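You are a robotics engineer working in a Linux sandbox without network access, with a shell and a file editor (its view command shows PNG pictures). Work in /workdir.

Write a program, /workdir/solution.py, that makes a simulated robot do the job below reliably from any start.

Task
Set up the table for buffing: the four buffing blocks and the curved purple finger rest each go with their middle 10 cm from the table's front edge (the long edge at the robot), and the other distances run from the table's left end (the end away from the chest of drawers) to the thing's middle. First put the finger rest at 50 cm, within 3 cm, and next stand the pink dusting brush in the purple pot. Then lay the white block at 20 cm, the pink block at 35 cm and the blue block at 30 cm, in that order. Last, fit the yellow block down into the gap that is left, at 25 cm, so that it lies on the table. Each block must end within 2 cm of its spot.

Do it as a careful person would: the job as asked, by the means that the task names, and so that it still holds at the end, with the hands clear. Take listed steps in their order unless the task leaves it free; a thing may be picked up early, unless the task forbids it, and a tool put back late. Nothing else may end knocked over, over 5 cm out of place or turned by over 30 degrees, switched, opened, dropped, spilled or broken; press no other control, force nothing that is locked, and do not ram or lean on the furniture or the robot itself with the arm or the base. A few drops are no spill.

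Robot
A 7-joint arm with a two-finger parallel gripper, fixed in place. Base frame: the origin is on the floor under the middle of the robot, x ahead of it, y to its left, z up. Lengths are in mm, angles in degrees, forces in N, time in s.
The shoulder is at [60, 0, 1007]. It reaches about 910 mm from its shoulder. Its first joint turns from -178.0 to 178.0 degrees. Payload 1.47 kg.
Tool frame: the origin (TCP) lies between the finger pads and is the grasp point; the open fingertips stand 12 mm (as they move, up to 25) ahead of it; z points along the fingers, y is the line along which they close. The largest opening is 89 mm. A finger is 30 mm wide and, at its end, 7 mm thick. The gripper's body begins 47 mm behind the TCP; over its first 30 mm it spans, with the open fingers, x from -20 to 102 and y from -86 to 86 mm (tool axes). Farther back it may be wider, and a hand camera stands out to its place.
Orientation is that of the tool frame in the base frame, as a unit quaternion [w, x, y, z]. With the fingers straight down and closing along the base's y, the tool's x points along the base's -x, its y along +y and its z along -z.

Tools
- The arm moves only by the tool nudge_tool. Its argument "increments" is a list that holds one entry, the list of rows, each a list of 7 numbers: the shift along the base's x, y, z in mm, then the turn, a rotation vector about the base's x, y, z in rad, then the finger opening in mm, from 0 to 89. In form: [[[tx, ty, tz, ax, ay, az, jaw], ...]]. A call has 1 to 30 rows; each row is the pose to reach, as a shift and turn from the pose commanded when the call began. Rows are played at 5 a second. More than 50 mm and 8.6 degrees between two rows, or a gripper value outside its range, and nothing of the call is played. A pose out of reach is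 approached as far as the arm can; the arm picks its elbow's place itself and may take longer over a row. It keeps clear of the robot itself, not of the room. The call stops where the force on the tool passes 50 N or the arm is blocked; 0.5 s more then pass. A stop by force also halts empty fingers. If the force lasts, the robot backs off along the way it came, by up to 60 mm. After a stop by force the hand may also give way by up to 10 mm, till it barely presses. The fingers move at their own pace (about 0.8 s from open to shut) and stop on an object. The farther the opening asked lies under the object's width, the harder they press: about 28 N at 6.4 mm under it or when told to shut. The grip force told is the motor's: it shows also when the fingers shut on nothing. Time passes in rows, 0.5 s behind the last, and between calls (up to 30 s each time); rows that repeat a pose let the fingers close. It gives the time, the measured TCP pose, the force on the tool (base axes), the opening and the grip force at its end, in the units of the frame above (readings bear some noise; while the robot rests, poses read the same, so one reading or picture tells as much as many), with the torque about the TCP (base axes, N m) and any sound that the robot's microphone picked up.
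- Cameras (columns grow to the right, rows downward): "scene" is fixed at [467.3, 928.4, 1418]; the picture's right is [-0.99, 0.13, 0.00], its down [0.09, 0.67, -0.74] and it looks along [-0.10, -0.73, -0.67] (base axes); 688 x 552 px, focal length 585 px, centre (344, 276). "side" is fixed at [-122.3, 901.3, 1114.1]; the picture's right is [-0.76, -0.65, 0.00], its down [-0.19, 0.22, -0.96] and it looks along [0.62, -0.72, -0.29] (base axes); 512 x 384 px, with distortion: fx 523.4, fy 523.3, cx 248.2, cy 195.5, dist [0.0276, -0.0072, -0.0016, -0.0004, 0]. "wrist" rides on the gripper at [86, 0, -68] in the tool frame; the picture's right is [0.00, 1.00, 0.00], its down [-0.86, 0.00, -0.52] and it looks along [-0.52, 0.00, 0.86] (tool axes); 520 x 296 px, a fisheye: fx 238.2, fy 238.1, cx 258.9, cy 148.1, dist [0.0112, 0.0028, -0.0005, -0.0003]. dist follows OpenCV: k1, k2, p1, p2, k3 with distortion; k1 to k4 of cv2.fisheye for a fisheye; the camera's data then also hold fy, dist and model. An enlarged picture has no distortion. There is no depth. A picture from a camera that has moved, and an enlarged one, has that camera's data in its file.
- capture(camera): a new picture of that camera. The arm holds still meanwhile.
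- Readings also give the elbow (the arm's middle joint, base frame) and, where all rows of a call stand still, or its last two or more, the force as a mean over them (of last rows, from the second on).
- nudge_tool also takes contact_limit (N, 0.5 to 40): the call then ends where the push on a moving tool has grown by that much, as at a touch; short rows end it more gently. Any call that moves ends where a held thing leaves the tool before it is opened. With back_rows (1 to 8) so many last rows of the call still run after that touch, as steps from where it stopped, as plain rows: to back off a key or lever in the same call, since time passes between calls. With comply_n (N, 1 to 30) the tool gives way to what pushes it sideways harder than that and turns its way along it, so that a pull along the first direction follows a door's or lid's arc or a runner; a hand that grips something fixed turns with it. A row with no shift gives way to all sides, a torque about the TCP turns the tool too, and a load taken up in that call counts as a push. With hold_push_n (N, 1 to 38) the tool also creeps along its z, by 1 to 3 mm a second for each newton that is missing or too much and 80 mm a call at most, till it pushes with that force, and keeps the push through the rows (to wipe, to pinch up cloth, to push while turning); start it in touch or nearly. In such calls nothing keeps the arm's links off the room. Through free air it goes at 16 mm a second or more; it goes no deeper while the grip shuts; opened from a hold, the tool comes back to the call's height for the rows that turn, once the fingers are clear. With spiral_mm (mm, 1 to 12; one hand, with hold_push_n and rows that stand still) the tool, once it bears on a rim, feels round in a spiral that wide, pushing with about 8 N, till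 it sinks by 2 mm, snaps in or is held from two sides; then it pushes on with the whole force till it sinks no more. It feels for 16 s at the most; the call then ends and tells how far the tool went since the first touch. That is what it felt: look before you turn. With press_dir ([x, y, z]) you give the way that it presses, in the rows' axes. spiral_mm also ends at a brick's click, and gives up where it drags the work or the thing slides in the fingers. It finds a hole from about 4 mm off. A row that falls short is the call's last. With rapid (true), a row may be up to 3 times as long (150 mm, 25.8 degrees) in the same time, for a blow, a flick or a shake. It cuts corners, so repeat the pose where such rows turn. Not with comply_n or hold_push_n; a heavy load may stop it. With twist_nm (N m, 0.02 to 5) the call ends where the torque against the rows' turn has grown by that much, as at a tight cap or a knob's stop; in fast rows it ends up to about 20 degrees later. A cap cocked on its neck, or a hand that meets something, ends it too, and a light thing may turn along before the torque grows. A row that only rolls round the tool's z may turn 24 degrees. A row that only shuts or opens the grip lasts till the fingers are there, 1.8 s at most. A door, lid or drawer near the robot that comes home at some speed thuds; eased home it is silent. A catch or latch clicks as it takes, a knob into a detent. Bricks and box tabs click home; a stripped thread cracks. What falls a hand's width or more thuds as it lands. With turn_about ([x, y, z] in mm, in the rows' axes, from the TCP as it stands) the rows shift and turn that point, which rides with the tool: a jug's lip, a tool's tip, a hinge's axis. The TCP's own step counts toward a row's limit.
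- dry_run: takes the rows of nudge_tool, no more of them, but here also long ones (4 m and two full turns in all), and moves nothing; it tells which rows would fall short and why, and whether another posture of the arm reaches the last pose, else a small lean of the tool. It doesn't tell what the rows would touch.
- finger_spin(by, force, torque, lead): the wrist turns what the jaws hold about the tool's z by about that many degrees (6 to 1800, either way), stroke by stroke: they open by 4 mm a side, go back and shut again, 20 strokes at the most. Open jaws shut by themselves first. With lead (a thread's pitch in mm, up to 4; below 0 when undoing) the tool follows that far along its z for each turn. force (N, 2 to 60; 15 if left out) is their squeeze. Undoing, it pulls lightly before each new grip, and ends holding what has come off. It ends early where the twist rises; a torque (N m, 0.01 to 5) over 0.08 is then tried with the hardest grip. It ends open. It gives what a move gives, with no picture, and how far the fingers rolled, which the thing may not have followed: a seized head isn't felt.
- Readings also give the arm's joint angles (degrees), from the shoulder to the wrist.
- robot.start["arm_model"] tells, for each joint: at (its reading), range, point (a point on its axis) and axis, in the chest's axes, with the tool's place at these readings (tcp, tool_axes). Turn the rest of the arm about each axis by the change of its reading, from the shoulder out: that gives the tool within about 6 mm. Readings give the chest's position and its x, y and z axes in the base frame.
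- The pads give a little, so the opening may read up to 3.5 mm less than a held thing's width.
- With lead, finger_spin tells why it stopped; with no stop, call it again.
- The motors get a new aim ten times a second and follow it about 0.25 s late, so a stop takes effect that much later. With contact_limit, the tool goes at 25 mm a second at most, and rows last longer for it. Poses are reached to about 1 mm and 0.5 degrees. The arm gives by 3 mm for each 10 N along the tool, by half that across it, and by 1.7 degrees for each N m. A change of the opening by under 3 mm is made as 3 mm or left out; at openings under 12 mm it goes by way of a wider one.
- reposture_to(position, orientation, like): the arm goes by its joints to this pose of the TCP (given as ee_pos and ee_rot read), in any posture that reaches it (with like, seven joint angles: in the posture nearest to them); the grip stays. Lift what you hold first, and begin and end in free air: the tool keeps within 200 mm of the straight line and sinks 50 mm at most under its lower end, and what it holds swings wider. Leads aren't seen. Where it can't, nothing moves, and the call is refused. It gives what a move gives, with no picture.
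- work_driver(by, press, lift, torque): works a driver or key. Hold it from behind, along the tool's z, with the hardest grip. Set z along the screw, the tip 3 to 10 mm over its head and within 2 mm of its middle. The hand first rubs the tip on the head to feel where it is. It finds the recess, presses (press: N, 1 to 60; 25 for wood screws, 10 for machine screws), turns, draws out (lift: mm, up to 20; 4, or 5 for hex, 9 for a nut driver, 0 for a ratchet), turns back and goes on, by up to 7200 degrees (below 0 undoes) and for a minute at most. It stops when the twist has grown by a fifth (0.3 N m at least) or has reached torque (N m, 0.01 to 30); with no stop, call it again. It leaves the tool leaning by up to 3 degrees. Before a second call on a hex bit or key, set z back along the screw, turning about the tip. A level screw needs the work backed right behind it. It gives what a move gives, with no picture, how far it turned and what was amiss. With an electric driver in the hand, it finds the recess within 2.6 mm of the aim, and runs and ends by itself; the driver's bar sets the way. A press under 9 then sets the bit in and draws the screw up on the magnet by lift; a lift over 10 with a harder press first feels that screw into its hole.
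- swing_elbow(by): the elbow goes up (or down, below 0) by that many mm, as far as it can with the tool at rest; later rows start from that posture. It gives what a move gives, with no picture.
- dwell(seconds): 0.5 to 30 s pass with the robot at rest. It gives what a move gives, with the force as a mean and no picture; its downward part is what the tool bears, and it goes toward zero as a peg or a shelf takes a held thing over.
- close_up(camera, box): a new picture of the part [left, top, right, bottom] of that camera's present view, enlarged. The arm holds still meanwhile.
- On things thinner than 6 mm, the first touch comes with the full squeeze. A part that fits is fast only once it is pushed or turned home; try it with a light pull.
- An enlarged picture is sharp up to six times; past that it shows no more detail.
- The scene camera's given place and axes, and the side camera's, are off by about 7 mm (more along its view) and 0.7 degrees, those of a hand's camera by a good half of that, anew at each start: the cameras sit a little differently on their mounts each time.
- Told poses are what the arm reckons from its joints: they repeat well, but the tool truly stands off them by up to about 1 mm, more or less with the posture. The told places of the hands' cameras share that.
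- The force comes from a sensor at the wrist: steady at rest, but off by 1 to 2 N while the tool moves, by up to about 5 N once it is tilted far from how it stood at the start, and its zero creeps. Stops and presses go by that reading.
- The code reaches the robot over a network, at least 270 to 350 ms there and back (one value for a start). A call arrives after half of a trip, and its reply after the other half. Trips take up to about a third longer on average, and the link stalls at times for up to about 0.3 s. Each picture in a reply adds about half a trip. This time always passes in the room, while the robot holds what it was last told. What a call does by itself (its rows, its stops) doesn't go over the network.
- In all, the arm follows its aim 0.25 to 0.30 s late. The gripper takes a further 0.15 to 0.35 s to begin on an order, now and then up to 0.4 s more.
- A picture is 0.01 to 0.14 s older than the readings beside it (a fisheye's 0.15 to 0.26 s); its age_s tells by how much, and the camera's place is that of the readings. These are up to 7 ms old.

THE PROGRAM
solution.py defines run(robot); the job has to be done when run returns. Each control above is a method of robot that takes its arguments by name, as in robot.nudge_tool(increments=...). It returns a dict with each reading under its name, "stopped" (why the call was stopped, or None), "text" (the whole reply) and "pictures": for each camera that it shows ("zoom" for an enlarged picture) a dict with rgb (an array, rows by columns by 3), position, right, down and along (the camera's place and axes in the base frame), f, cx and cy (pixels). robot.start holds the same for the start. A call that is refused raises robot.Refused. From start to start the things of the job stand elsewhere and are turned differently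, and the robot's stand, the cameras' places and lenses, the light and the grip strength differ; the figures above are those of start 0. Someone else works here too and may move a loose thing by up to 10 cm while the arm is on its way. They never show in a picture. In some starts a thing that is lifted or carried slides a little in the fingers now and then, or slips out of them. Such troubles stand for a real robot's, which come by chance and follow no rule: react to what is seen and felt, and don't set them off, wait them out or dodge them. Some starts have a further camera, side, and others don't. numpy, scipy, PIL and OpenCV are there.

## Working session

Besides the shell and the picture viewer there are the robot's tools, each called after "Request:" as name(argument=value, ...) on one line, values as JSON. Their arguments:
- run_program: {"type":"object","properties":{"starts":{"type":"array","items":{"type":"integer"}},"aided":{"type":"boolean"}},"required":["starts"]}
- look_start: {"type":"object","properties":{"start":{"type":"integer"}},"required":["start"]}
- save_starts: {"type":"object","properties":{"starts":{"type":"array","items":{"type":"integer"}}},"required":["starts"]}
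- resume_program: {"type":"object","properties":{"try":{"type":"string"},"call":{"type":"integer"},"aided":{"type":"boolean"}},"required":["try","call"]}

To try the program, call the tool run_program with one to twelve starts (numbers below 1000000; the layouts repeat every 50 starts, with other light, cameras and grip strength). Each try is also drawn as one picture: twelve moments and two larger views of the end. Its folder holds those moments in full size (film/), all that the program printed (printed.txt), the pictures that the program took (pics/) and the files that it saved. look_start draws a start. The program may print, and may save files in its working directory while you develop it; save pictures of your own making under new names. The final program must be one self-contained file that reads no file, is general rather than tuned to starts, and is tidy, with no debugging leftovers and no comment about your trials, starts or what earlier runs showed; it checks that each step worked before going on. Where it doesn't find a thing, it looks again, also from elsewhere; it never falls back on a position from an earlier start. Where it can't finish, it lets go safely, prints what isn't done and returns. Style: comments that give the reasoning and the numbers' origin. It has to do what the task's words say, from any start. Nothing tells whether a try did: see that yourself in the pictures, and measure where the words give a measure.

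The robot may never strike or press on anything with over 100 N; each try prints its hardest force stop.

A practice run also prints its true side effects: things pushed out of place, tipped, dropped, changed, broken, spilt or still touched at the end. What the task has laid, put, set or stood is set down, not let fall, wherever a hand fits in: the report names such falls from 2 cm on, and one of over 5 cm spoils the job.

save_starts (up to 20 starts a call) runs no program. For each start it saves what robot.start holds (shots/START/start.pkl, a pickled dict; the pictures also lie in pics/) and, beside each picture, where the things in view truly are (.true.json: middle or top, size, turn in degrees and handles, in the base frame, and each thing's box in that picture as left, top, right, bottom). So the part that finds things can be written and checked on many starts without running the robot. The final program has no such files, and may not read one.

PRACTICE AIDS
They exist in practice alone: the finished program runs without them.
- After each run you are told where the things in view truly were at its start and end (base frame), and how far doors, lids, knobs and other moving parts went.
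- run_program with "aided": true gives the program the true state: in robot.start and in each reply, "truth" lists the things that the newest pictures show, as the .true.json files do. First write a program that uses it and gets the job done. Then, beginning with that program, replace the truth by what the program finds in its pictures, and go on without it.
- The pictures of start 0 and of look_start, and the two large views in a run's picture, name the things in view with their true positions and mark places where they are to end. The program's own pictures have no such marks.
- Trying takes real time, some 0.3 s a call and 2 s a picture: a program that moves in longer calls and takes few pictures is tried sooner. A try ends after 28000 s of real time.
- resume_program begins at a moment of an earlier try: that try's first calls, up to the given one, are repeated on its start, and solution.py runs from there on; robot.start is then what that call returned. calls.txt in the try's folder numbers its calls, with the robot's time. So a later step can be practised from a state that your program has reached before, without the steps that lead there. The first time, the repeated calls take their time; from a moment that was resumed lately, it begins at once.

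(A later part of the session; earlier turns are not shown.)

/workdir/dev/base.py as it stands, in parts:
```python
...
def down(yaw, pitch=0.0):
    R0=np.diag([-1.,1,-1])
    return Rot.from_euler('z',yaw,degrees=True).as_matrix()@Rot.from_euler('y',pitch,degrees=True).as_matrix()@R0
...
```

Request:
run_program(starts=[77,2,11,35,36,22,7,18], aided=true)

```text
start 77: the program ran to its end; ended at 62 s after 41 calls; force stops 0; side effects: none; picture: runs/009_start77/film.png
truly, at the start (base frame, mm): glitter finger rest middle [196.0, -552.0, 771.0], turned -142.0 degrees; table front strip top [100.0, -325.0, 760.0], turned 180.0 degrees; dusting brush middle [502.0, -662.0, 770.0], turned -7.0 degrees; brush pot middle [444.0, -581.0, 800.0], turned 164.0 degrees; buffing block middle [772.0, -418.0, 772.0], turned -90.0 degrees; buffing block middle [260.0, -430.0, 772.0], turned -90.0 degrees; buffing block middle [481.0, -430.0, 772.0], turned -90.0 degrees; buffing block middle [548.0, -406.0, 772.0], turned -90.0 degrees
truly, at the end (base frame, mm): glitter finger rest middle [196.0, -552.0, 771.0], turned -142.0 degrees; table front strip top [100.0, -325.0, 760.0], turned 180.0 degrees; dusting brush middle [502.0, -662.0, 770.0], turned -7.0 degrees; brush pot middle [391.0, -561.0, 800.0], turned 164.0 degrees; buffing block middle [772.0, -418.0, 772.0], turned -90.0 degrees; buffing block middle [260.0, -430.0, 772.0], turned -90.0 degrees; buffing block middle [481.0, -430.0, 772.0], turned -90.0 degrees; buffing block middle [548.0, -406.0, 772.0], turned -90.0 degrees
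truly, parts that move: sanding bit turns from 0 (shut) to 360 (open) degrees: 0 at the start, 0 to 0 on the way, 0 at the end; drill switch slides from 0 (shut) to 8 (open) mm: -0 at the start, -0 to -0 on the way, -0 at the end; dust collector switch turns from -12 (shut) to 12 (open) degrees: -12 at the start, -12 to -12 on the way, -12 at the end

start 2: the program ran to its end; ended at 56 s after 41 calls; force stops 0; side effects: none; picture: runs/009_start2/film.png
truly, at the start (base frame, mm): glitter finger rest middle [525.0, 69.0, 771.0], turned -178.0 degrees; table front strip top [325.0, 50.0, 760.0], turned -90.0 degrees; dusting brush middle [662.0, 452.0, 770.0], turned 83.0 degrees; brush pot middle [550.0, 380.0, 800.0], turned -90.0 degrees; buffing block middle [412.0, 700.0, 772.0], turned 0.0 degrees; buffing block middle [422.0, 219.0, 772.0], turned 0.0 degrees; buffing block middle [445.0, 424.0, 772.0], turned 0.0 degrees; buffing block middle [405.0, 490.0, 772.0], turned 0.0 degrees; desk lamp head middle [745.0, 207.0, 1230.0], turned to 0.0 degrees (shut -45.0, open 45.0); emery board middle [330.0, -100.0, 762.0], turned -90.0 degrees
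truly, at the end (base frame, mm): glitter finger rest middle [525.0, 69.0, 771.0], turned -178.0 degrees; table front strip top [325.0, 50.0, 760.0], turned -90.0 degrees; dusting brush middle [662.0, 452.0, 770.0], turned 83.0 degrees; brush pot middle [550.0, 380.0, 800.0], turned -90.0 degrees; buffing block middle [412.0, 700.0, 772.0], turned 0.0 degrees; buffing block middle [422.0, 219.0, 772.0], turned 0.0 degrees; buffing block middle [445.0, 424.0, 772.0], turned 0.0 degrees; buffing block middle [405.0, 490.0, 772.0], turned 0.0 degrees
truly, parts that move: desk lamp head turns from -45 (shut) to 45 (open) degrees: 0 at the start, 0 to 0 on the way, 0 at the end; left table drawer slides from 0 (shut) to 300 (open) mm: 0 at the start, 0 to 0 on the way, 0 at the end; sanding bit turns from 0 (shut) to 360 (open) degrees: 0 at the start, 0 to 0 on the way, 0 at the end; drill switch slides from 0 (shut) to 8 (open) mm: -0 at the start, -0 to -0 on the way, -0 at the end; dust collector switch turns from -12 (shut) to 12 (open) degrees: -12 at the start, -12 to -12 on the way, -12 at the end

start 11: the program ran to its end; ended at 57 s after 41 calls; force stops 0; side effects: none; picture: runs/009_start11/film.png
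truly, at the start (base frame, mm): glitter finger rest middle [569.0, 181.0, 771.0], turned -71.0 degrees; table front strip top [375.0, 100.0, 760.0], turned -90.0 degrees; dusting brush middle [712.0, 502.0, 770.0], turned 83.0 degrees; brush pot middle [636.0, 453.0, 800.0], turned -111.0 degrees; buffing block middle [452.0, 678.0, 772.0], turned 0.0 degrees; buffing block middle [462.0, 270.0, 772.0], turned 0.0 degrees; buffing block middle [499.0, 427.0, 772.0], turned 0.0 degrees; buffing block middle [456.0, 554.0, 772.0], turned 0.0 degrees
truly, at the end (base frame, mm): glitter finger rest middle [569.0, 181.0, 771.0], turned -71.0 degrees; table front strip top [375.0, 100.0, 760.0], turned -90.0 degrees; dusting brush middle [712.0, 502.0, 770.0], turned 83.0 degrees; brush pot middle [636.0, 453.0, 800.0], turned -111.0 degrees; buffing block middle [452.0, 678.0, 772.0], turned 0.0 degrees; buffing block middle [462.0, 270.0, 772.0], turned 0.0 degrees; buffing block middle [499.0, 427.0, 772.0], turned 0.0 degrees; buffing block middle [456.0, 554.0, 772.0], turned 0.0 degrees
truly, parts that move: left table drawer slides from 0 (shut) to 300 (open) mm: 0 at the start, 0 to 0 on the way, 0 at the end; sanding bit turns from 0 (shut) to 360 (open) degrees: 0 at the start, 0 to 0 on the way, 0 at the end; drill switch slides from 0 (shut) to 8 (open) mm: -0 at the start, -0 to -0 on the way, -0 at the end; dust collector switch turns from -12 (shut) to 12 (open) degrees: -12 at the start, -12 to -12 on the way, -12 at the end

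start 35: the program ran to its end; ended at 57 s after 41 calls; force stops 0; side effects: none; picture: runs/009_start35/film.png
truly, at the start (base frame, mm): glitter finger rest middle [555.0, 60.0, 771.0], turned -105.0 degrees; table front strip top [325.0, 0.0, 760.0], turned -90.0 degrees; dusting brush middle [662.0, 402.0, 770.0], turned 83.0 degrees; brush pot middle [537.0, 328.0, 800.0], turned 94.0 degrees; buffing block middle [437.0, 585.0, 772.0], turned 0.0 degrees; buffing block middle [442.0, 140.0, 772.0], turned 0.0 degrees; buffing block middle [437.0, 371.0, 772.0], turned 0.0 degrees; buffing block middle [413.0, 417.0, 772.0], turned 0.0 degrees; desk lamp head middle [745.0, 157.0, 1230.0], turned to 0.0 degrees (shut -45.0, open 45.0); lilac powder lid middle [575.0, 225.0, 788.0], turned -75.0 degrees; lilac powder jar middle [575.0, 225.0, 775.0], turned -75.0 degrees; white powder lid middle [665.0, 235.0, 788.0], turned -65.0 degrees; dip base brush cap middle [660.0, 82.0, 809.0], turned -49.0 degrees; sanding bit middle [565.0, 441.0, 783.0], turned to 0.0 degrees (shut 0.0, open 360.0); white powder jar middle [665.0, 235.0, 775.0], turned -65.0 degrees; dip base bottle middle [654.0, 82.0, 795.0], turned -49.0 degrees
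truly, at the end (base frame, mm): glitter finger rest middle [555.0, 60.0, 771.0], turned -105.0 degrees; table front strip top [325.0, 0.0, 760.0], turned -90.0 degrees; dusting brush middle [662.0, 402.0, 770.0], turned 83.0 degrees; brush pot middle [537.0, 328.0, 800.0], turned 94.0 degrees; buffing block middle [437.0, 585.0, 772.0], turned 0.0 degrees; buffing block middle [442.0, 140.0, 772.0], turned 0.0 degrees; buffing block middle [437.0, 371.0, 772.0], turned 0.0 degrees; buffing block middle [413.0, 417.0, 772.0], turned 0.0 degrees
truly, parts that move: desk lamp head turns from -45 (shut) to 45 (open) degrees: 0 at the start, 0 to 0 on the way, 0 at the end; sanding bit turns from 0 (shut) to 360 (open) degrees: 0 at the start, 0 to 0 on the way, 0 at the end; drill switch slides from 0 (shut) to 8 (open) mm: -0 at the start, -0 to -0 on the way, -0 at the end; dust collector switch turns from -12 (shut) to 12 (open) degrees: -12 at the start, -12 to -12 on the way, -12 at the end; collector fan turns from 0 (shut) to 360 (open) degrees: -0 at the start, -0 to -0 on the way, -0 at the end

start 36: the program ran to its end; ended at 54 s after 41 calls; force stops 0; side effects: none; picture: runs/009_start36/film.png
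truly, at the start (base frame, mm): glitter finger rest middle [558.0, 32.0, 771.0], turned -5.0 degrees; table front strip top [375.0, 100.0, 760.0], turned -90.0 degrees; dusting brush middle [712.0, 502.0, 770.0], turned 83.0 degrees; brush pot middle [554.0, 424.0, 800.0], turned -178.0 degrees; buffing block middle [464.0, 638.0, 772.0], turned 0.0 degrees; buffing block middle [480.0, 238.0, 772.0], turned 0.0 degrees; buffing block middle [498.0, 482.0, 772.0], turned 0.0 degrees; buffing block middle [469.0, 529.0, 772.0], turned 0.0 degrees
truly, at the end (base frame, mm): glitter finger rest middle [558.0, 32.0, 771.0], turned -5.0 degrees; table front strip top [375.0, 100.0, 760.0], turned -90.0 degrees; dusting brush middle [712.0, 502.0, 770.0], turned 83.0 degrees; brush pot middle [554.0, 424.0, 800.0], turned -178.0 degrees; buffing block middle [464.0, 638.0, 772.0], turned 0.0 degrees; buffing block middle [480.0, 238.0, 772.0], turned 0.0 degrees; buffing block middle [498.0, 482.0, 772.0], turned 0.0 degrees; buffing block middle [469.0, 529.0, 772.0], turned 0.0 degrees
truly, parts that move: left table drawer slides from 0 (shut) to 300 (open) mm: 0 at the start, 0 to 0 on the way, 0 at the end; sanding bit turns from 0 (shut) to 360 (open) degrees: 0 at the start, 0 to 0 on the way, 0 at the end; drill switch slides from 0 (shut) to 8 (open) mm: -0 at the start, -0 to -0 on the way, -0 at the end; dust collector switch turns from -12 (shut) to 12 (open) degrees: -12 at the start, -12 to -12 on the way, -12 at the end

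start 22: the program ran to its end; ended at 60 s after 41 calls; force stops 0; side effects: none; picture: runs/009_start22/film.png
truly, at the start (base frame, mm): glitter finger rest middle [558.0, 33.0, 771.0], turned 97.0 degrees; table front strip top [325.0, -50.0, 760.0], turned -90.0 degrees; dusting brush middle [662.0, 352.0, 770.0], turned 83.0 degrees; brush pot middle [536.0, 289.0, 800.0], turned 116.0 degrees; buffing block middle [417.0, 492.0, 772.0], turned 0.0 degrees; buffing block middle [430.0, 110.0, 772.0], turned 0.0 degrees; buffing block middle [438.0, 202.0, 772.0], turned 0.0 degrees; buffing block middle [419.0, 435.0, 772.0], turned 0.0 degrees; lilac powder lid middle [575.0, 175.0, 788.0], turned -75.0 degrees; lilac powder jar middle [575.0, 175.0, 775.0], turned -75.0 degrees; dip base brush cap middle [660.0, 32.0, 809.0], turned -49.0 degrees; dip base bottle middle [654.0, 32.0, 795.0], turned -49.0 degrees; desk lamp head middle [745.0, 107.0, 1230.0], turned to 0.0 degrees (shut -45.0, open 45.0); white powder lid middle [665.0, 185.0, 788.0], turned -65.0 degrees; activator brush cap middle [683.0, -10.0, 809.0], turned -96.0 degrees; top coat brush cap middle [659.0, -50.0, 809.0], turned -60.0 degrees
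truly, at the end (base frame, mm): glitter finger rest middle [558.0, 33.0, 771.0], turned 97.0 degrees; table front strip top [325.0, -50.0, 760.0], turned -90.0 degrees; dusting brush middle [662.0, 352.0, 770.0], turned 83.0 degrees; brush pot middle [536.0, 289.0, 800.0], turned 116.0 degrees; buffing block middle [417.0, 492.0, 772.0], turned 0.0 degrees; buffing block middle [430.0, 110.0, 772.0], turned 0.0 degrees; buffing block middle [438.0, 202.0, 772.0], turned 0.0 degrees; buffing block middle [419.0, 435.0, 772.0], turned 0.0 degrees
truly, parts that move: desk lamp head turns from -45 (shut) to 45 (open) degrees: 0 at the start, 0 to 0 on the way, 0 at the end; left table drawer slides from 0 (shut) to 300 (open) mm: 0 at the start, 0 to 0 on the way, 0 at the end; sanding bit turns from 0 (shut) to 360 (open) degrees: 0 at the start, 0 to 0 on the way, 0 at the end; drill switch slides from 0 (shut) to 8 (open) mm: -0 at the start, -0 to -0 on the way, -0 at the end; dust collector switch turns from -12 (shut) to 12 (open) degrees: -12 at the start, -12 to -12 on the way, -12 at the end

start 7: the program ran to its end; ended at 53 s after 41 calls; force stops 0; side effects: none; picture: runs/009_start7/film.png
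truly, at the start (base frame, mm): glitter finger rest middle [522.0, 110.0, 771.0], turned -104.0 degrees; table front strip top [325.0, 100.0, 760.0], turned -90.0 degrees; dusting brush middle [662.0, 502.0, 770.0], turned 83.0 degrees; brush pot middle [564.0, 424.0, 800.0], turned -174.0 degrees; buffing block middle [412.0, 655.0, 772.0], turned 0.0 degrees; buffing block middle [430.0, 260.0, 772.0], turned 0.0 degrees; buffing block middle [394.0, 415.0, 772.0], turned 0.0 degrees; buffing block middle [425.0, 563.0, 772.0], turned 0.0 degrees; lilac powder lid middle [575.0, 325.0, 788.0], turned -75.0 degrees
truly, at the end (base frame, mm): glitter finger rest middle [522.0, 110.0, 771.0], turned -104.0 degrees; table front strip top [325.0, 100.0, 760.0], turned -90.0 degrees; dusting brush middle [662.0, 502.0, 770.0], turned 83.0 degrees; brush pot middle [564.0, 424.0, 800.0], turned -174.0 degrees; buffing block middle [412.0, 655.0, 772.0], turned 0.0 degrees; buffing block middle [430.0, 260.0, 772.0], turned 0.0 degrees; buffing block middle [394.0, 415.0, 772.0], turned 0.0 degrees; buffing block middle [425.0, 563.0, 772.0], turned 0.0 degrees
truly, parts that move: left table drawer slides from 0 (shut) to 300 (open) mm: 0 at the start, 0 to 0 on the way, 0 at the end; sanding bit turns from 0 (shut) to 360 (open) degrees: 0 at the start, 0 to 0 on the way, 0 at the end; drill switch slides from 0 (shut) to 8 (open) mm: -0 at the start, -0 to -0 on the way, -0 at the end; dust collector switch turns from -12 (shut) to 12 (open) degrees: -12 at the start, -12 to -12 on the way, -12 at the end

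start 18: the program ran to its end; ended at 59 s after 41 calls; force stops 0; side effects: none; picture: runs/009_start18/film.png
truly, at the start (base frame, mm): glitter finger rest middle [519.0, 83.0, 771.0], turned -88.0 degrees; table front strip top [325.0, 50.0, 760.0], turned -90.0 degrees; dusting brush middle [662.0, 452.0, 770.0], turned 83.0 degrees; brush pot middle [561.0, 417.0, 800.0], turned -88.0 degrees; buffing block middle [388.0, 681.0, 772.0], turned 0.0 degrees; buffing block middle [385.0, 175.0, 772.0], turned 0.0 degrees; buffing block middle [427.0, 335.0, 772.0], turned 0.0 degrees; buffing block middle [401.0, 535.0, 772.0], turned 0.0 degrees; emery board middle [330.0, -100.0, 762.0], turned -90.0 degrees; top coat brush cap middle [659.0, 50.0, 809.0], turned -60.0 degrees; dip base brush cap middle [660.0, 132.0, 809.0], turned -49.0 degrees; gold-stand nail tip middle [486.0, -166.0, 796.0], turned -28.0 degrees; desk lamp head middle [745.0, 207.0, 1230.0], turned to 0.0 degrees (shut -45.0, open 45.0); matte top coat brush cap middle [658.0, -32.0, 808.0], turned -68.0 degrees; top coat bottle middle [653.0, 50.0, 795.0], turned -60.0 degrees; base coat gel brush cap middle [604.0, -2.0, 769.0], turned 15.0 degrees
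truly, at the end (base frame, mm): glitter finger rest middle [519.0, 83.0, 771.0], turned -88.0 degrees; table front strip top [325.0, 50.0, 760.0], turned -90.0 degrees; dusting brush middle [662.0, 452.0, 770.0], turned 83.0 degrees; brush pot middle [561.0, 417.0, 800.0], turned -88.0 degrees; buffing block middle [388.0, 681.0, 772.0], turned 0.0 degrees; buffing block middle [385.0, 175.0, 772.0], turned 0.0 degrees; buffing block middle [427.0, 335.0, 772.0], turned 0.0 degrees; buffing block middle [401.0, 535.0, 772.0], turned 0.0 degrees
truly, parts that move: desk lamp head turns from -45 (shut) to 45 (open) degrees: 0 at the start, 0 to 0 on the way, 0 at the end; left table drawer slides from 0 (shut) to 300 (open) mm: 0 at the start, 0 to 0 on the way, 0 at the end; sanding bit turns from 0 (shut) to 360 (open) degrees: 0 at the start, 0 to 0 on the way, 0 at the end; drill switch slides from 0 (shut) to 8 (open) mm: -0 at the start, -0 to -0 on the way, -0 at the end; dust collector switch turns from -12 (shut) to 12 (open) degrees: -12 at the start, -12 to -12 on the way, -12 at the end
```

```bash
cd /workdir; cat runs/009_start77/log.txt | cut -c1-220; python3 - <<'E'
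import pickle
o=pickle.load(open('runs/009_start77/out.pkl','rb'))
for p in o['survey']+[n[1] for n in o['near']]:
    print([t['centre'] for t in p['truth'] if t['name']=='brush pot'], p['tcp'][0])
E
```

```text
[-500.  -30.  330.] [-0.5 -0.1 -0.3] None [-44.9, -16.9, -4.2, 125.2, -1.3, 71.6, -113.4] [ -50.  -17.    0.  125.   -0.   72. -115.] 6.2
[-250.    0.  330.] [-0.2 -0.2 -0.3] None [-27.1, 30.4, 1.3, 66.6, -0.8, 83.0, -125.9] [ -26.   30.    0.   67.   -0.   83. -126.] 9.7
[-120. -120.  310.] [-0.6 -0.  -0.4] None [-20.6, 26.9, -1.9, 88.9, -10.3, 40.8, 24.4] [-22.  27.   0.  89. -12.  41.  25.] 14.4
[-192. -340.  320.] [-0.6 -1.3 -0.4] None [-35.4, 45.5, -1.8, 56.4, -14.4, 57.8, 39.3] [-36.  45.   0.  56. -16.  58.  40.] 16.6
[-400. -400.  330.] [ 1.3  0.7 -0.1] None [-50.7, 24.7, 1.2, 85.7, -18.1, 53.7, 48.7] [-50.  25.   0.  86. -18.  54.  48.] 19.6
[-620. -400.  320.] [0.7 0.6 0.4] None [-64.4, 3.3, -6.1, 117.4, -10.8, 38.9, 26.9] [-70.   3.   0. 117. -11.  39.  27.] 21.7
[-850. -400.  330.] [0.3 0.9 0.1] None [-77.9, -1.4, -21.4, 121.2, 10.5, 39.6, -26.3] [-99.  -1.   0. 121.  11.  40. -27.] 24.3
[-720. -170.  320.] [ 0.  -0.2  0.2] None [-89.4, -17.2, -3.8, 128.0, 3.7, 70.8, -109.2] [ -94.  -17.    0.  128.    5.   71. -110.] 28.3
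[-400. -210.  350.] [ 0.4  0.2 -0.4] None [-43.9, -0.7, 8.8, 114.0, -19.7, 56.7, 64.3] [-35.  -1.   0. 114. -20.  57.  65.] 33.2
[-654. -448.  210.] [ 0.9  0.6 -0.4] None [-73.9, 22.2, -2.5, 98.9, 1.2, 59.0, 13.0] [-76.  22.   0.  99.   0.  59.  14.] 36.6
[-348. -492.  210.] [ 1.5  1.2 -0.6] None [-50.5, 54.6, -1.8, 60.4, -24.5, 43.8, 53.4] [-51.  55.   0.  60. -26.  44.  54.] 39.6
[-406. -411.  210.] [ 0.4 -0.1  0.2] None [-52.5, 32.9, 0.1, 96.6, -36.7, 30.8, 66.2] [-53.  33.   0.  97. -37.  31.  67.] 43.1
[-138. -211.  210.] [0.7 0.4 0.6] None [-21.6, 56.3, 0.1, 54.5, -32.1, 61.3, 82.0] [-22.  56.   0.  54. -32.  61.  82.] 46.1
[-590. -326.  210.] [-0.3 -0.2  0.9] None [-60.5, 5.1, -4.6, 122.0, 0.4, 52.8, 24.4] [-65.   5.   0. 122.  -0.  53.  25.] 49.5
[-369. -326.  210.] [-0.9 -0.6  0.3] None [-46.0, 28.6, 0.4, 88.9, -0.3, 62.5, 44.5] [-46.  29.   0.  89.  -0.  63.  44.] 52.9
[-302. -302.  210.] [-0.7 -0.1 -0.4] None [-39.0, 35.8, -1.0, 77.6, 0.5, 66.7, 49.8] [-40.  36.   0.  78.  -0.  67.  50.] 55.2
[[444.0, -581.0, 800.0]] [ 313.2 -298.  1021.7]
[[444.0, -581.0, 800.0]] [ 614.7 -274.9 1021.7]
[[444.0, -581.0, 800.0]] [ 691.7 -278.4  971.6]
[[444.0, -581.0, 800.0]] [ 640.1 -485.2  981.6]
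[[444.0, -581.0, 800.0]] [ 451.3 -535.   994.6]
[[444.0, -581.0, 800.0]] [ 230.7 -535.1  985.1]
[[444.0, -581.0, 800.0]] [  -9.1 -535.7  994.8]
[[444.0, -581.0, 800.0]] [  53.  -380.8 1005. ]
[[444.0, -581.0, 800.0]] [ 450.4 -342.2 1016.3]
[[444.0, -581.0, 800.0]] [ 196.9 -551.4  901.6]
[[444.0, -581.0, 800.0]] [ 503.5 -640.3  867.5]
[[391.0, -561.0, 800.0]] [ 444.4 -560.6  868.3]
[[391.0, -561.0, 800.0]] [ 713.1 -360.5  868.7]
[[391.0, -561.0, 800.0]] [ 259.7 -430.2  902.9]
[[391.0, -561.0, 800.0]] [ 480.1 -430.6  902.3]
[[391.0, -561.0, 800.0]] [ 547.3 -406.1  901.6]
```

```bash
cd /workdir; mkdir -p src; cat > src/a_head.py <<'E'
import itertools
import math

import cv2
import numpy as np
from scipy import ndimage
from scipy.optimize import least_squares, minimize
from scipy.spatial.transform import Rotation

UP = np.array([0.0, 0.0, 1.0])


def unit(v):
    return v / np.linalg.norm(v, axis=-1, keepdims=True)


def turn(axis, degrees):
    return Rotation.from_rotvec(np.radians(degrees) * np.asarray(axis, float)).as_matrix()


def level(degrees):
    """The level unit vector that points this many degrees left of the base's x."""
    return np.array([math.cos(math.radians(degrees)), math.sin(math.radians(degrees)), 0.0])


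def bearing(v):
    return math.degrees(math.atan2(v[1], v[0]))


def wrap(degrees, period=360.0):
    return (degrees + period / 2) % period - period / 2


def hand(heading, pitch=0.0, roll=0.0):
    """Tool axes, fingers down.  The camera trails the heading and looks along it;
    pitch leans the wrist toward the heading, roll leans it to the heading's right."""
    return (turn(UP, heading) @ turn([1, 0, 0], roll) @ turn([0, 1, 0], pitch)
            @ np.diag([-1.0, 1.0, -1.0]))


def lead(jaw):
    """How far the fingertips stand ahead of the TCP; measured by touching a table."""
    return float(np.interp(jaw, [0, 14, 30, 40, 55, 70, 89], [24.2, 25.1, 25, 24.2, 22, 18.7, 12.3]))


def finger_boxes(jaw):
    """Pad, backing and knuckle of one finger as (x, y, z) spans in tool axes; y is mirrored."""
    face, tip = jaw / 2, lead(jaw)
    return [((-15, 15), (face, face + 7), (tip - 38, tip)),
            ((-11, 11), (face + 7, face + 13), (tip - 38, tip - 9)),
            ((-15, 15), (face + 2, face + 18), (tip - 58, tip - 34))]


E
cat > src/b_view.py <<'E'
class View:
    """A picture with its camera.  Its colours are logarithms, taken relative to the
    cloth's pale ground, which cancels the exposure and the camera's colour cast."""

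    def __init__(self, picture, tool=None, jaw=None):
        self.told_place = np.array(picture["position"], float)
        self.told_axes = np.array([picture[k] for k in ("right", "down", "along")], float).T
        self.place, self.axes = self.told_place, self.told_axes
        self.focus = np.array([picture["f"], picture.get("fy", picture["f"])], float)
        self.centre = np.array([picture["cx"], picture["cy"]], float)
        self.fisheye = picture["dist"] if picture.get("model") == "fisheye" else None
        self.rgb = np.asarray(picture["rgb"])
        self.usable = np.ones(self.rgb.shape[:2], np.uint8)
        if self.fisheye is not None:
            self._mask_lens_rim()
        if tool is not None:
            self._mask_fingers(*tool, jaw)
        self.colour = self._relative_colour()

    def _mask_lens_rim(self):
        rows, cols = np.indices(self.usable.shape)
        off_axis = np.hypot((cols - self.centre[0]) / self.focus[0], (rows - self.centre[1]) / self.focus[1])
        self.usable[off_axis > 1.03] = 0    # the lens circle ends at about 1.1 rad

    def _mask_fingers(self, tcp, axes, jaw):
        margin = 6.0    # the camera's told place is good to about 4 mm
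        links = ((-15, 15), (jaw / 2, jaw / 2 + 40), (-62, lead(jaw) - 50))
        for side, box in itertools.product((-1, 1), finger_boxes(jaw) + [links]):
            spans = [np.linspace(low - margin, high + margin, 4) for low, high in box]
            corners = np.array(list(itertools.product(*spans))) * [1, side, 1]
            pixels, _ = self.project(tcp + corners @ axes.T)
            cv2.fillConvexPoly(self.usable, cv2.convexHull(pixels.astype(np.int32)), 0)

    def _relative_colour(self):
        """Per pixel: brightness, redness (R over G) and blueness (B over G)."""
        logs = np.log(cv2.GaussianBlur(self.rgb.astype(np.float32), (0, 0), 0.6) + 8)
        colour = np.dstack([logs.mean(2), logs[..., 0] - logs[..., 1], logs[..., 2] - logs[..., 1]])
        # The ground is the commonest tint among the pale pixels that lie between blossoms.
        blossoms = self.blossoms(colour - np.median(colour[self.usable > 0], axis=0))
        span = self.focus[0] / 12
        between = (cv2.GaussianBlur(blossoms.astype(np.float32), (0, 0), span) > 0.08) & (self.usable > 0)
        if between.sum() < 500:
            between = self.usable > 0
        pale = colour[between & (self.rgb.max(2) < 252)]
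        pale = pale[pale[:, 0] >= np.median(pale[:, 0])]
        ground = np.median(pale[pale[:, 1] <= np.percentile(pale[:, 1], 60)], axis=0)
        return colour - ground

    @staticmethod
    def blossoms(colour):
        """The cloth's rose-red print; the wooden floor is as red but lacks blue."""
        return (colour[..., 1] > 0.25) & (colour[..., 2] > 0.02) & (colour[..., 2] < 0.6 * colour[..., 1]) \
            & (colour[..., 0] > -0.9)

    def correct(self, mount):
        """Allow for the camera's error on its mount: a shift (mm) and a turn (degrees) in its axes."""
        self.place = self.told_place + self.told_axes @ mount[:3]
        self.axes = self.told_axes @ turn(mount[3:6], 1.0)

    def project(self, points):
        """Pixels of these points, and whether they lie before the camera."""
        seen = ((points - self.place) @ self.axes).astype(np.float32)
        if self.fisheye is None:
            scale = 1 / np.maximum(seen[..., 2], 1.0)
        else:
            aside = np.maximum(np.hypot(seen[..., 0], seen[..., 1]), 1e-3)
            angle = np.arctan2(aside, seen[..., 2])
            scale = angle * np.polyval([*self.fisheye[::-1], 1.0], np.minimum(angle, 1.3) ** 2) / aside
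        return (seen[..., :2] * scale[..., None] * self.focus + self.centre).astype(np.float32), seen[..., 2] > 1

    def sample(self, points):
        """The colours seen toward a two-dimensional array of points, and where they count."""
        pixels, ahead = self.project(points)
        colour = cv2.remap(self.colour, pixels, None, cv2.INTER_LINEAR, borderMode=cv2.BORDER_REPLICATE)
        return colour, ahead & (cv2.remap(self.usable, pixels, None, cv2.INTER_NEAREST) > 0)


class Grid:
    """A level raster: columns run along `heading` from `origin`, rows to the left of it."""

    def __init__(self, origin, heading, columns, rows, cell):
        self.origin, self.heading, self.cell = np.array(origin, float), heading, cell
        self.axes = np.array([level(heading), level(heading + 90)])
        self.low = np.array([columns[0], rows[0]], float)
        self.across, self.up = np.meshgrid(np.arange(*columns, cell), np.arange(*rows, cell))
        self.points = self.origin + np.dstack([self.across, self.up]) @ self.axes
        self.shape = self.across.shape

    def point(self, column_row):
        return self.origin + (self.low + np.asarray(column_row) * self.cell) @ self.axes

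    def index(self, points):
        return ((points - self.origin) @ self.axes.T - self.low) / self.cell


def blur(image, sigma):
    return cv2.GaussianBlur(image.astype(np.float32), (0, 0), sigma)


def shrink(mask, cells):
    return cv2.erode(mask.astype(np.uint8), np.ones((2 * cells + 1,) * 2, np.uint8), borderValue=0) > 0


def calibrate(views, grid, mount):
    """Find the hand camera's error on its mount and the table's height: with both right,
    the cloth's print falls on the same place in all views.  Returns (mount, height)."""
    def prints(height, step=1):
        flat = [view.sample(grid.points[::step, ::step] * [1, 1, 0] + height * UP) for view in views]
        return [(colour[..., 1] - blur(colour[..., 1], 24 / (grid.cell * step)), seen) for colour, seen in flat]

    def agreement(height):
        flat = [np.clip(red, -0.2, 0.2) * seen for red, seen in prints(height, 3)]
        return float((sum(flat) ** 2).sum() / sum((red ** 2).sum() for red in flat))

    def misfit(guess, matches):
        for view in views:
            view.correct(guess)
        gaps = []
        for pair in matches:
            ends = []
            for view, rays in pair:
                rays = rays @ view.axes.T
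                ends.append(view.place[:2] + rays[:, :2] * ((guess[6] - view.place[2]) / rays[:, 2:]))
            gaps.append((ends[0] - ends[1]).ravel())
        # The maker's tolerances (4 mm, 0.4 degrees) hold what the views leave open.
        return np.concatenate(gaps + [guess[:3] / 4, guess[3:6] / 0.4])

    for view in views:
        view.correct(mount)
    height = max(grid.origin[2] + np.arange(-80, 81, 8), key=agreement)
    for _ in range(2):
        flat = [(np.clip(128 + 300 * red, 0, 255).astype(np.uint8), shrink(seen, 9)) for red, seen in prints(height)]
        matches = []
        for (a, (image_a, seen_a)), (b, (image_b, seen_b)) in itertools.combinations(zip(views, flat), 2):
            marks = cv2.goodFeaturesToTrack(image_a, 60, 0.08, 12, mask=(seen_a & seen_b).astype(np.uint8), blockSize=9)
            if marks is None:
                continue
            found, good, error = cv2.calcOpticalFlowPyrLK(image_a, image_b, marks, None, winSize=(17, 17), maxLevel=1)
            good = (good[:, 0] > 0) & (error[:, 0] < 12) & (np.linalg.norm(found - marks, axis=2)[:, 0] < 8)
            places = [grid.point(cells[good, 0]) * [1, 1, 0] + height * UP for cells in (marks, found)]
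            matches.append([(view, (place - view.place) @ view.axes) for view, place in zip((a, b), places)])
        fit = least_squares(misfit, [*mount, height], args=(matches,), loss="cauchy", f_scale=1.0)
        mount, height = fit.x[:6], fit.x[6]
        for view in views:
            view.correct(mount)
    calibrate.info = (len(fit.fun) // 2, np.median(np.abs(fit.fun)))
    return mount, height


E
cat > dev/load.py <<'E'
import pickle,glob,time,sys,os
exec(''.join(open(f).read() for f in sorted(glob.glob('/workdir/src/*.py'))))
np.set_printoptions(suppress=True,precision=2,linewidth=200)
def load(path):
    o=pickle.load(open(path,'rb'))
    views=[View(p,p['tcp'],p['jaw']) for p in o['survey']]
    return o,views
PROBES=sorted(glob.glob('/workdir/runs/00[89]_*/out.pkl'))
def mosaic(ims,cols):
    H=max(i.shape[0] for i in ims);W=max(i.shape[1] for i in ims)
    rows=(len(ims)+cols-1)//cols
    S=np.zeros((rows*H,cols*W,3),np.uint8)
    for k,i in enumerate(ims): S[k//cols*H:k//cols*H+i.shape[0],k%cols*W:k%cols*W+i.shape[1]]=i if i.ndim==3 else i[...,None]
    return S
def tobgr(c):
    g=c[...,0]-(c[...,1]+c[...,2])/3
    return np.clip(np.exp(np.dstack([g+c[...,2],g,g+c[...,1]]))*200-8,0,255).astype(np.uint8)
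E
cat > dev/t1.py <<'E'
exec(open('/workdir/dev/load.py').read())
ims=[]
for f in PROBES:
    t=time.time()
    o,views=load(f); c,b,l,yaw=o['table']
    g=Grid(c+[0,0,20],yaw-90,(0,1000),(0,560),2)
    m,h=calibrate(views,g,np.zeros(6))
    print(f[14:28],m,round(h,2),calibrate.info,round(time.time()-t,1))
    pickle.dump((m,h),open(f.replace('out.pkl','cal.pkl'),'wb'))
    g=Grid(c*[1,1,0]+h*UP,yaw-90,(-100,1000),(-100,600),2)
    S=[v.sample(g.points) for v in views]
    M=sum(c*s[...,None] for c,s in S)/np.maximum(1,sum(s for c,s in S))[...,None]
    ims.append(tobgr(M)[::-1])
cv2.imwrite('/workdir/v/a.png',mosaic(ims[:9],3))
E
python3 dev/t1.py
```

```text
008_start27/ou [-1.75  0.09 -4.79 -0.04 -0.2  -0.07] 759.25 (909, np.float64(0.32689845623271196)) 1.0
008_start4/out [ 0.89  1.49  0.73 -0.27  0.34  0.1 ] 759.3 (940, np.float64(0.27815746906168926)) 0.9
009_start11/ou [-0.58  4.66  2.71 -0.14  0.27 -0.24] 759.4 (1020, np.float64(0.4505775588459642)) 0.9
009_start18/ou [ 3.37  0.09  6.99 -0.4  -0.26  0.14] 758.8 (945, np.float64(0.4062710870534403)) 0.9
009_start2/out [ 4.91  3.63 -5.6   0.21 -0.17  0.38] 761.9 (1039, np.float64(0.38256203259112453)) 0.9
009_start22/ou [  1.72   7.32 -11.8    0.18  -0.29  -0.11] 766.22 (992, np.float64(0.45621373889341044)) 0.9
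009_start35/ou [-3.35  3.27 -3.6  -0.11 -0.05 -0.46] 760.55 (992, np.float64(0.3178956988871562)) 0.9
009_start36/ou [ 3.42  2.38 -4.62 -0.21 -0.11 -0.24] 763.04 (1099, np.float64(0.4689291597757368)) 0.9
009_start7/out [ 2.58 -1.64  5.06  0.04 -0.09 -0.25] 759.18 (961, np.float64(0.3806913724208698)) 0.9
009_start77/ou [ 2.31  2.81  1.4  -0.09  0.47  0.23] 763.09 (975, np.float64(0.3453606541079637)) 0.9
```

View /workdir/v/a.png

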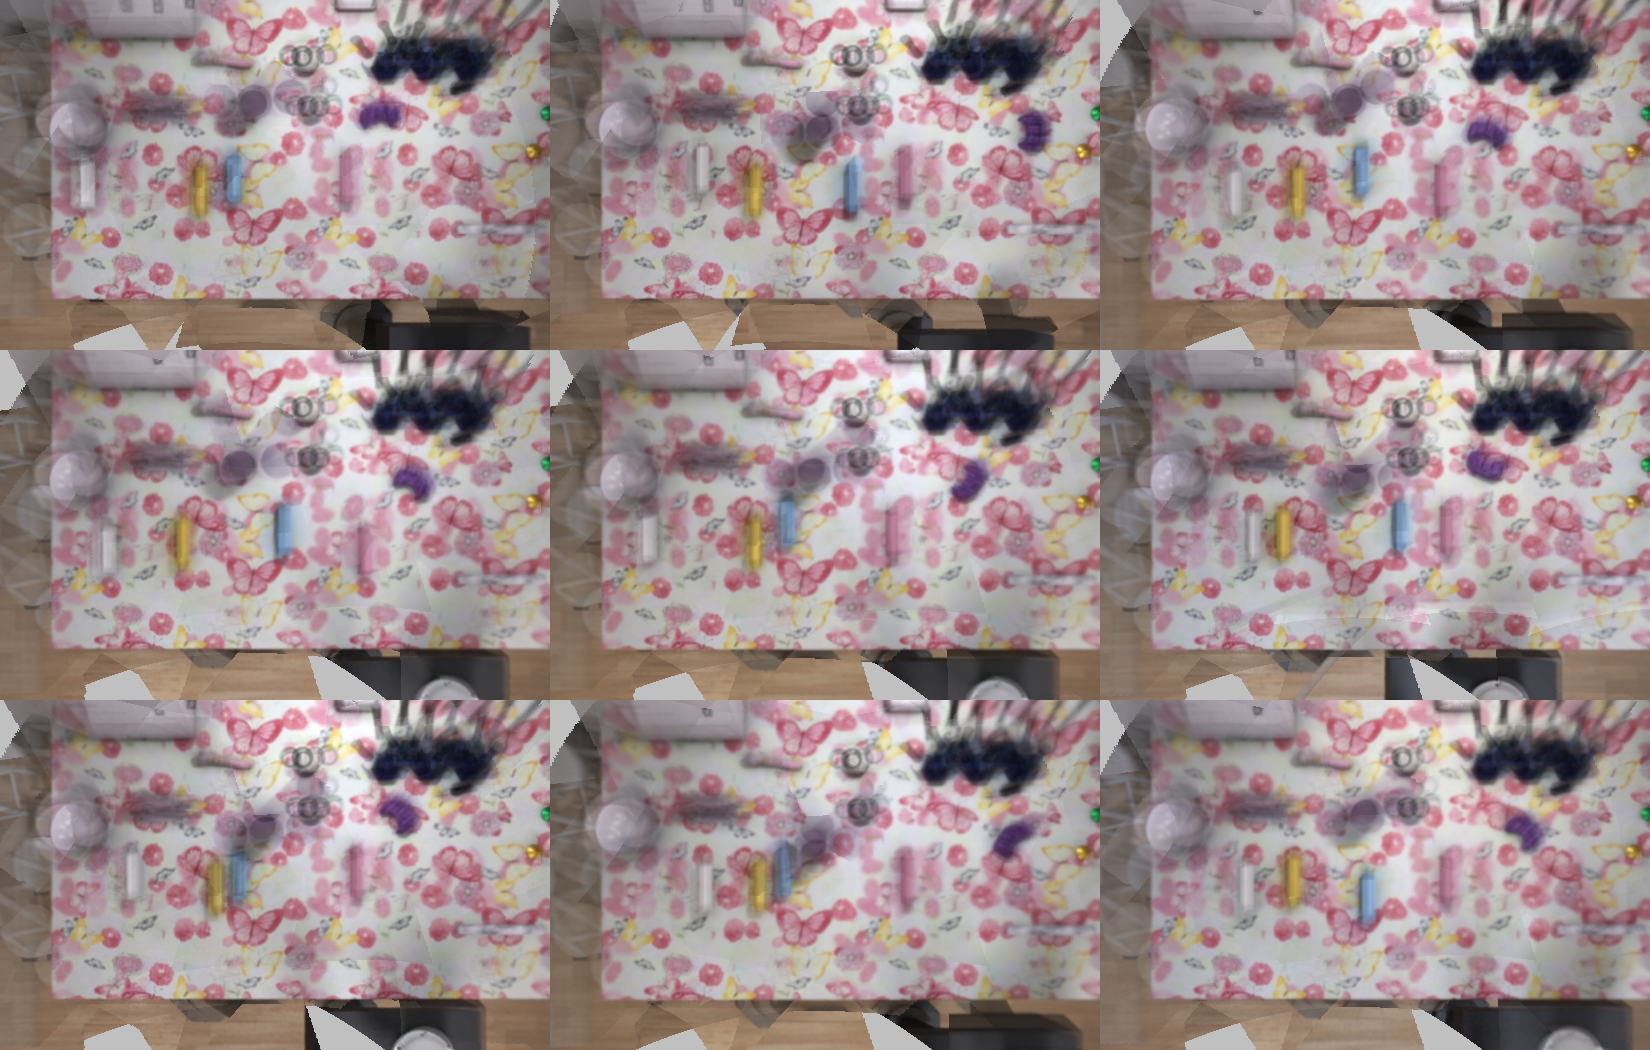

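```bash
cd /workdir; cat > dev/t2.py <<'E'
exec(open('/workdir/dev/load.py').read())
src=open('/workdir/src/b_view.py').read().replace("calibrate.info = (len(fit.fun) // 2, np.median(np.abs(fit.fun)))","calibrate.info=matches")
exec(src)
for f in PROBES:
    o,views=load(f); c,b,l,yaw=o['table']
    near=[View(n[1],n[1]['tcp'],n[1]['jaw']) for n in o['near']]
    for vs,name in ((views,'survey'),(views+near[:4],'+near')):
        g=Grid(c+[0,0,20],yaw-90,(0,1000),(0,560),2)
        m,h=calibrate(vs,g,np.zeros(6)); M=calibrate.info
        def misfit(x,fix,foc,per):
            for v in vs: v.correct(x)
            gaps=[]
            for pair in M:
                ends=[]
                for v,rays in pair:
                    if foc:
                        r=np.hypot(rays[:,0],rays[:,1]); a=np.arctan2(r,rays[:,2])*(1+x[7]/100); rays=np.c_[rays[:,:2]/r[:,None]*np.sin(a)[:,None],np.cos(a)]
                    rays=rays@v.axes.T
                    ends.append(v.place[:2]+rays[:,:2]*(((760 if fix else x[6])-v.place[2])/rays[:,2:]))
                gaps.append((ends[0]-ends[1]).ravel())
            return np.concatenate(gaps+[x[:3]/4,x[3:6]/.4,x[7:8]])
        for fix,foc in ((0,0),(1,0),(0,1)):
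            r=least_squares(misfit,[*m,h,0],args=(fix,foc,0),loss='cauchy')
            print(f[14:25],name,fix,foc,r.x,round(r.cost),round(np.median(abs(r.fun)),2))
    if f>'/workdir/runs/009_start35': break
E
python3 dev/t2.py
```

```text
008_start27 survey 0 0 [ -1.75   0.09  -4.79  -0.04  -0.2   -0.07 759.25   0.  ] 258 0.33
008_start27 survey 1 0 [ -1.79   0.28  -5.5   -0.04  -0.2   -0.07 759.25   0.  ] 259 0.33
008_start27 survey 0 1 [ -1.75   0.09  -4.81  -0.04  -0.2   -0.07 759.25  -0.  ] 258 0.33
008_start27 +near 0 0 [ -1.9    0.19  -6.39  -0.09  -0.19  -0.07 760.92   0.  ] 460 0.34
008_start27 +near 1 0 [ -1.87  -0.11  -5.51  -0.1   -0.19  -0.07 760.92   0.  ] 466 0.33
008_start27 +near 0 1 [ -1.9    0.19  -6.45  -0.09  -0.19  -0.07 760.92  -0.01] 460 0.34
008_start4/ survey 0 0 [  0.89   1.49   0.73  -0.27   0.34   0.1  759.3    0.  ] 275 0.28
008_start4/ survey 1 0 [  0.84   1.65   0.06  -0.27   0.34   0.1  759.3    0.  ] 277 0.28
008_start4/ survey 0 1 [  0.88   1.47   0.45  -0.27   0.34   0.1  759.25  -0.06] 274 0.28
008_start4/ +near 0 0 [  0.74   1.63  -0.99  -0.32   0.34   0.1  761.1    0.  ] 494 0.29
008_start4/ +near 1 0 [  0.79   1.28   0.07  -0.33   0.34   0.1  761.1    0.  ] 503 0.31
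008_start4/ +near 0 1 [  0.72   1.63  -1.21  -0.32   0.34   0.1  761.09  -0.05] 493 0.29
009_start11 survey 0 0 [ -0.58   4.66   2.71  -0.14   0.27  -0.24 759.4    0.  ] 434 0.45
009_start11 survey 1 0 [ -0.61   4.83   2.18  -0.15   0.27  -0.25 759.4    0.  ] 435 0.45
009_start11 survey 0 1 [ -0.55   4.84   3.32  -0.13   0.27  -0.25 759.73   0.18] 429 0.45
009_start11 +near 0 0 [ -0.8    6.32  -0.55  -0.1    0.28  -0.24 763.26   0.  ] 862 0.55
009_start11 +near 1 0 [ -0.73   5.19   2.4   -0.09   0.28  -0.21 763.26   0.  ] 975 0.64
009_start11 +near 0 1 [ -0.74   6.35   0.51  -0.09   0.27  -0.24 763.31   0.24] 844 0.52
009_start18 survey 0 0 [  3.37   0.09   6.99  -0.4   -0.26   0.14 758.8    0.  ] 368 0.41
009_start18 survey 1 0 [  3.3    0.44   5.92  -0.41  -0.26   0.13 758.8    0.  ] 370 0.4
009_start18 survey 0 1 [  3.37   0.06   6.83  -0.41  -0.26   0.14 758.78  -0.03] 368 0.41
009_start18 +near 0 0 [  3.24   0.55   5.53  -0.43  -0.25   0.13 760.55   0.  ] 599 0.39
009_start18 +near 1 0 [  3.26   0.31   6.04  -0.43  -0.25   0.13 760.55   0.  ] 606 0.4
009_start18 +near 0 1 [  3.24   0.55   5.55  -0.43  -0.25   0.13 760.55   0.  ] 599 0.39
009_start2/ survey 0 0 [  4.91   3.63  -5.6    0.21  -0.17   0.38 761.9    0.  ] 403 0.38
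009_start2/ survey 1 0 [  5.05   3.07  -3.9    0.23  -0.18   0.39 761.9    0.  ] 411 0.4
009_start2/ survey 0 1 [  4.9    3.55  -6.05   0.21  -0.17   0.39 761.81  -0.1 ] 401 0.39
009_start2/ +near 0 0 [  4.64   3.31  -5.12   0.19  -0.14   0.38 761.28   0.  ] 670 0.38
009_start2/ +near 1 0 [  4.7    2.72  -3.95   0.18  -0.15   0.39 761.28   0.  ] 710 0.42
009_start2/ +near 0 1 [  4.63   3.24  -5.67   0.18  -0.14   0.38 761.24  -0.12] 662 0.38
009_start22 survey 0 0 [  1.72   7.32 -11.8    0.18  -0.29  -0.11 766.22   0.  ] 413 0.46
009_start22 survey 1 0 [  2.1    5.55  -6.3    0.23  -0.31  -0.07 766.22   0.  ] 469 0.5
009_start22 survey 0 1 [  1.72   7.33 -11.74   0.18  -0.29  -0.11 766.23   0.01] 413 0.46
009_start22 +near 0 0 [  1.94   6.09  -7.74   0.22  -0.3   -0.11 761.67   0.  ] 744 0.48
009_start22 +near 1 0 [  1.97   4.99  -6.27   0.16  -0.31  -0.1  761.67   0.  ] 809 0.52
009_start22 +near 0 1 [  1.92   6.15  -7.44   0.23  -0.3   -0.11 761.72   0.07] 741 0.48
009_start35 survey 0 0 [ -3.35   3.27  -3.6   -0.11  -0.05  -0.46 760.55   0.  ] 315 0.32
009_start35 survey 1 0 [ -3.32   3.11  -3.1   -0.1   -0.05  -0.45 760.55   0.  ] 315 0.31
009_start35 survey 0 1 [ -3.34   3.34  -3.34  -0.1   -0.05  -0.46 760.64   0.06] 314 0.31
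009_start35 +near 0 0 [ -3.44   3.03  -3.92  -0.16  -0.04  -0.47 760.88   0.  ] 565 0.35
009_start35 +near 1 0 [ -3.41   2.64  -3.12  -0.17  -0.04  -0.46 760.88   0.  ] 582 0.37
009_start35 +near 0 1 [ -3.45   3.02  -4.02  -0.17  -0.04  -0.47 760.88  -0.02] 565 0.35
```

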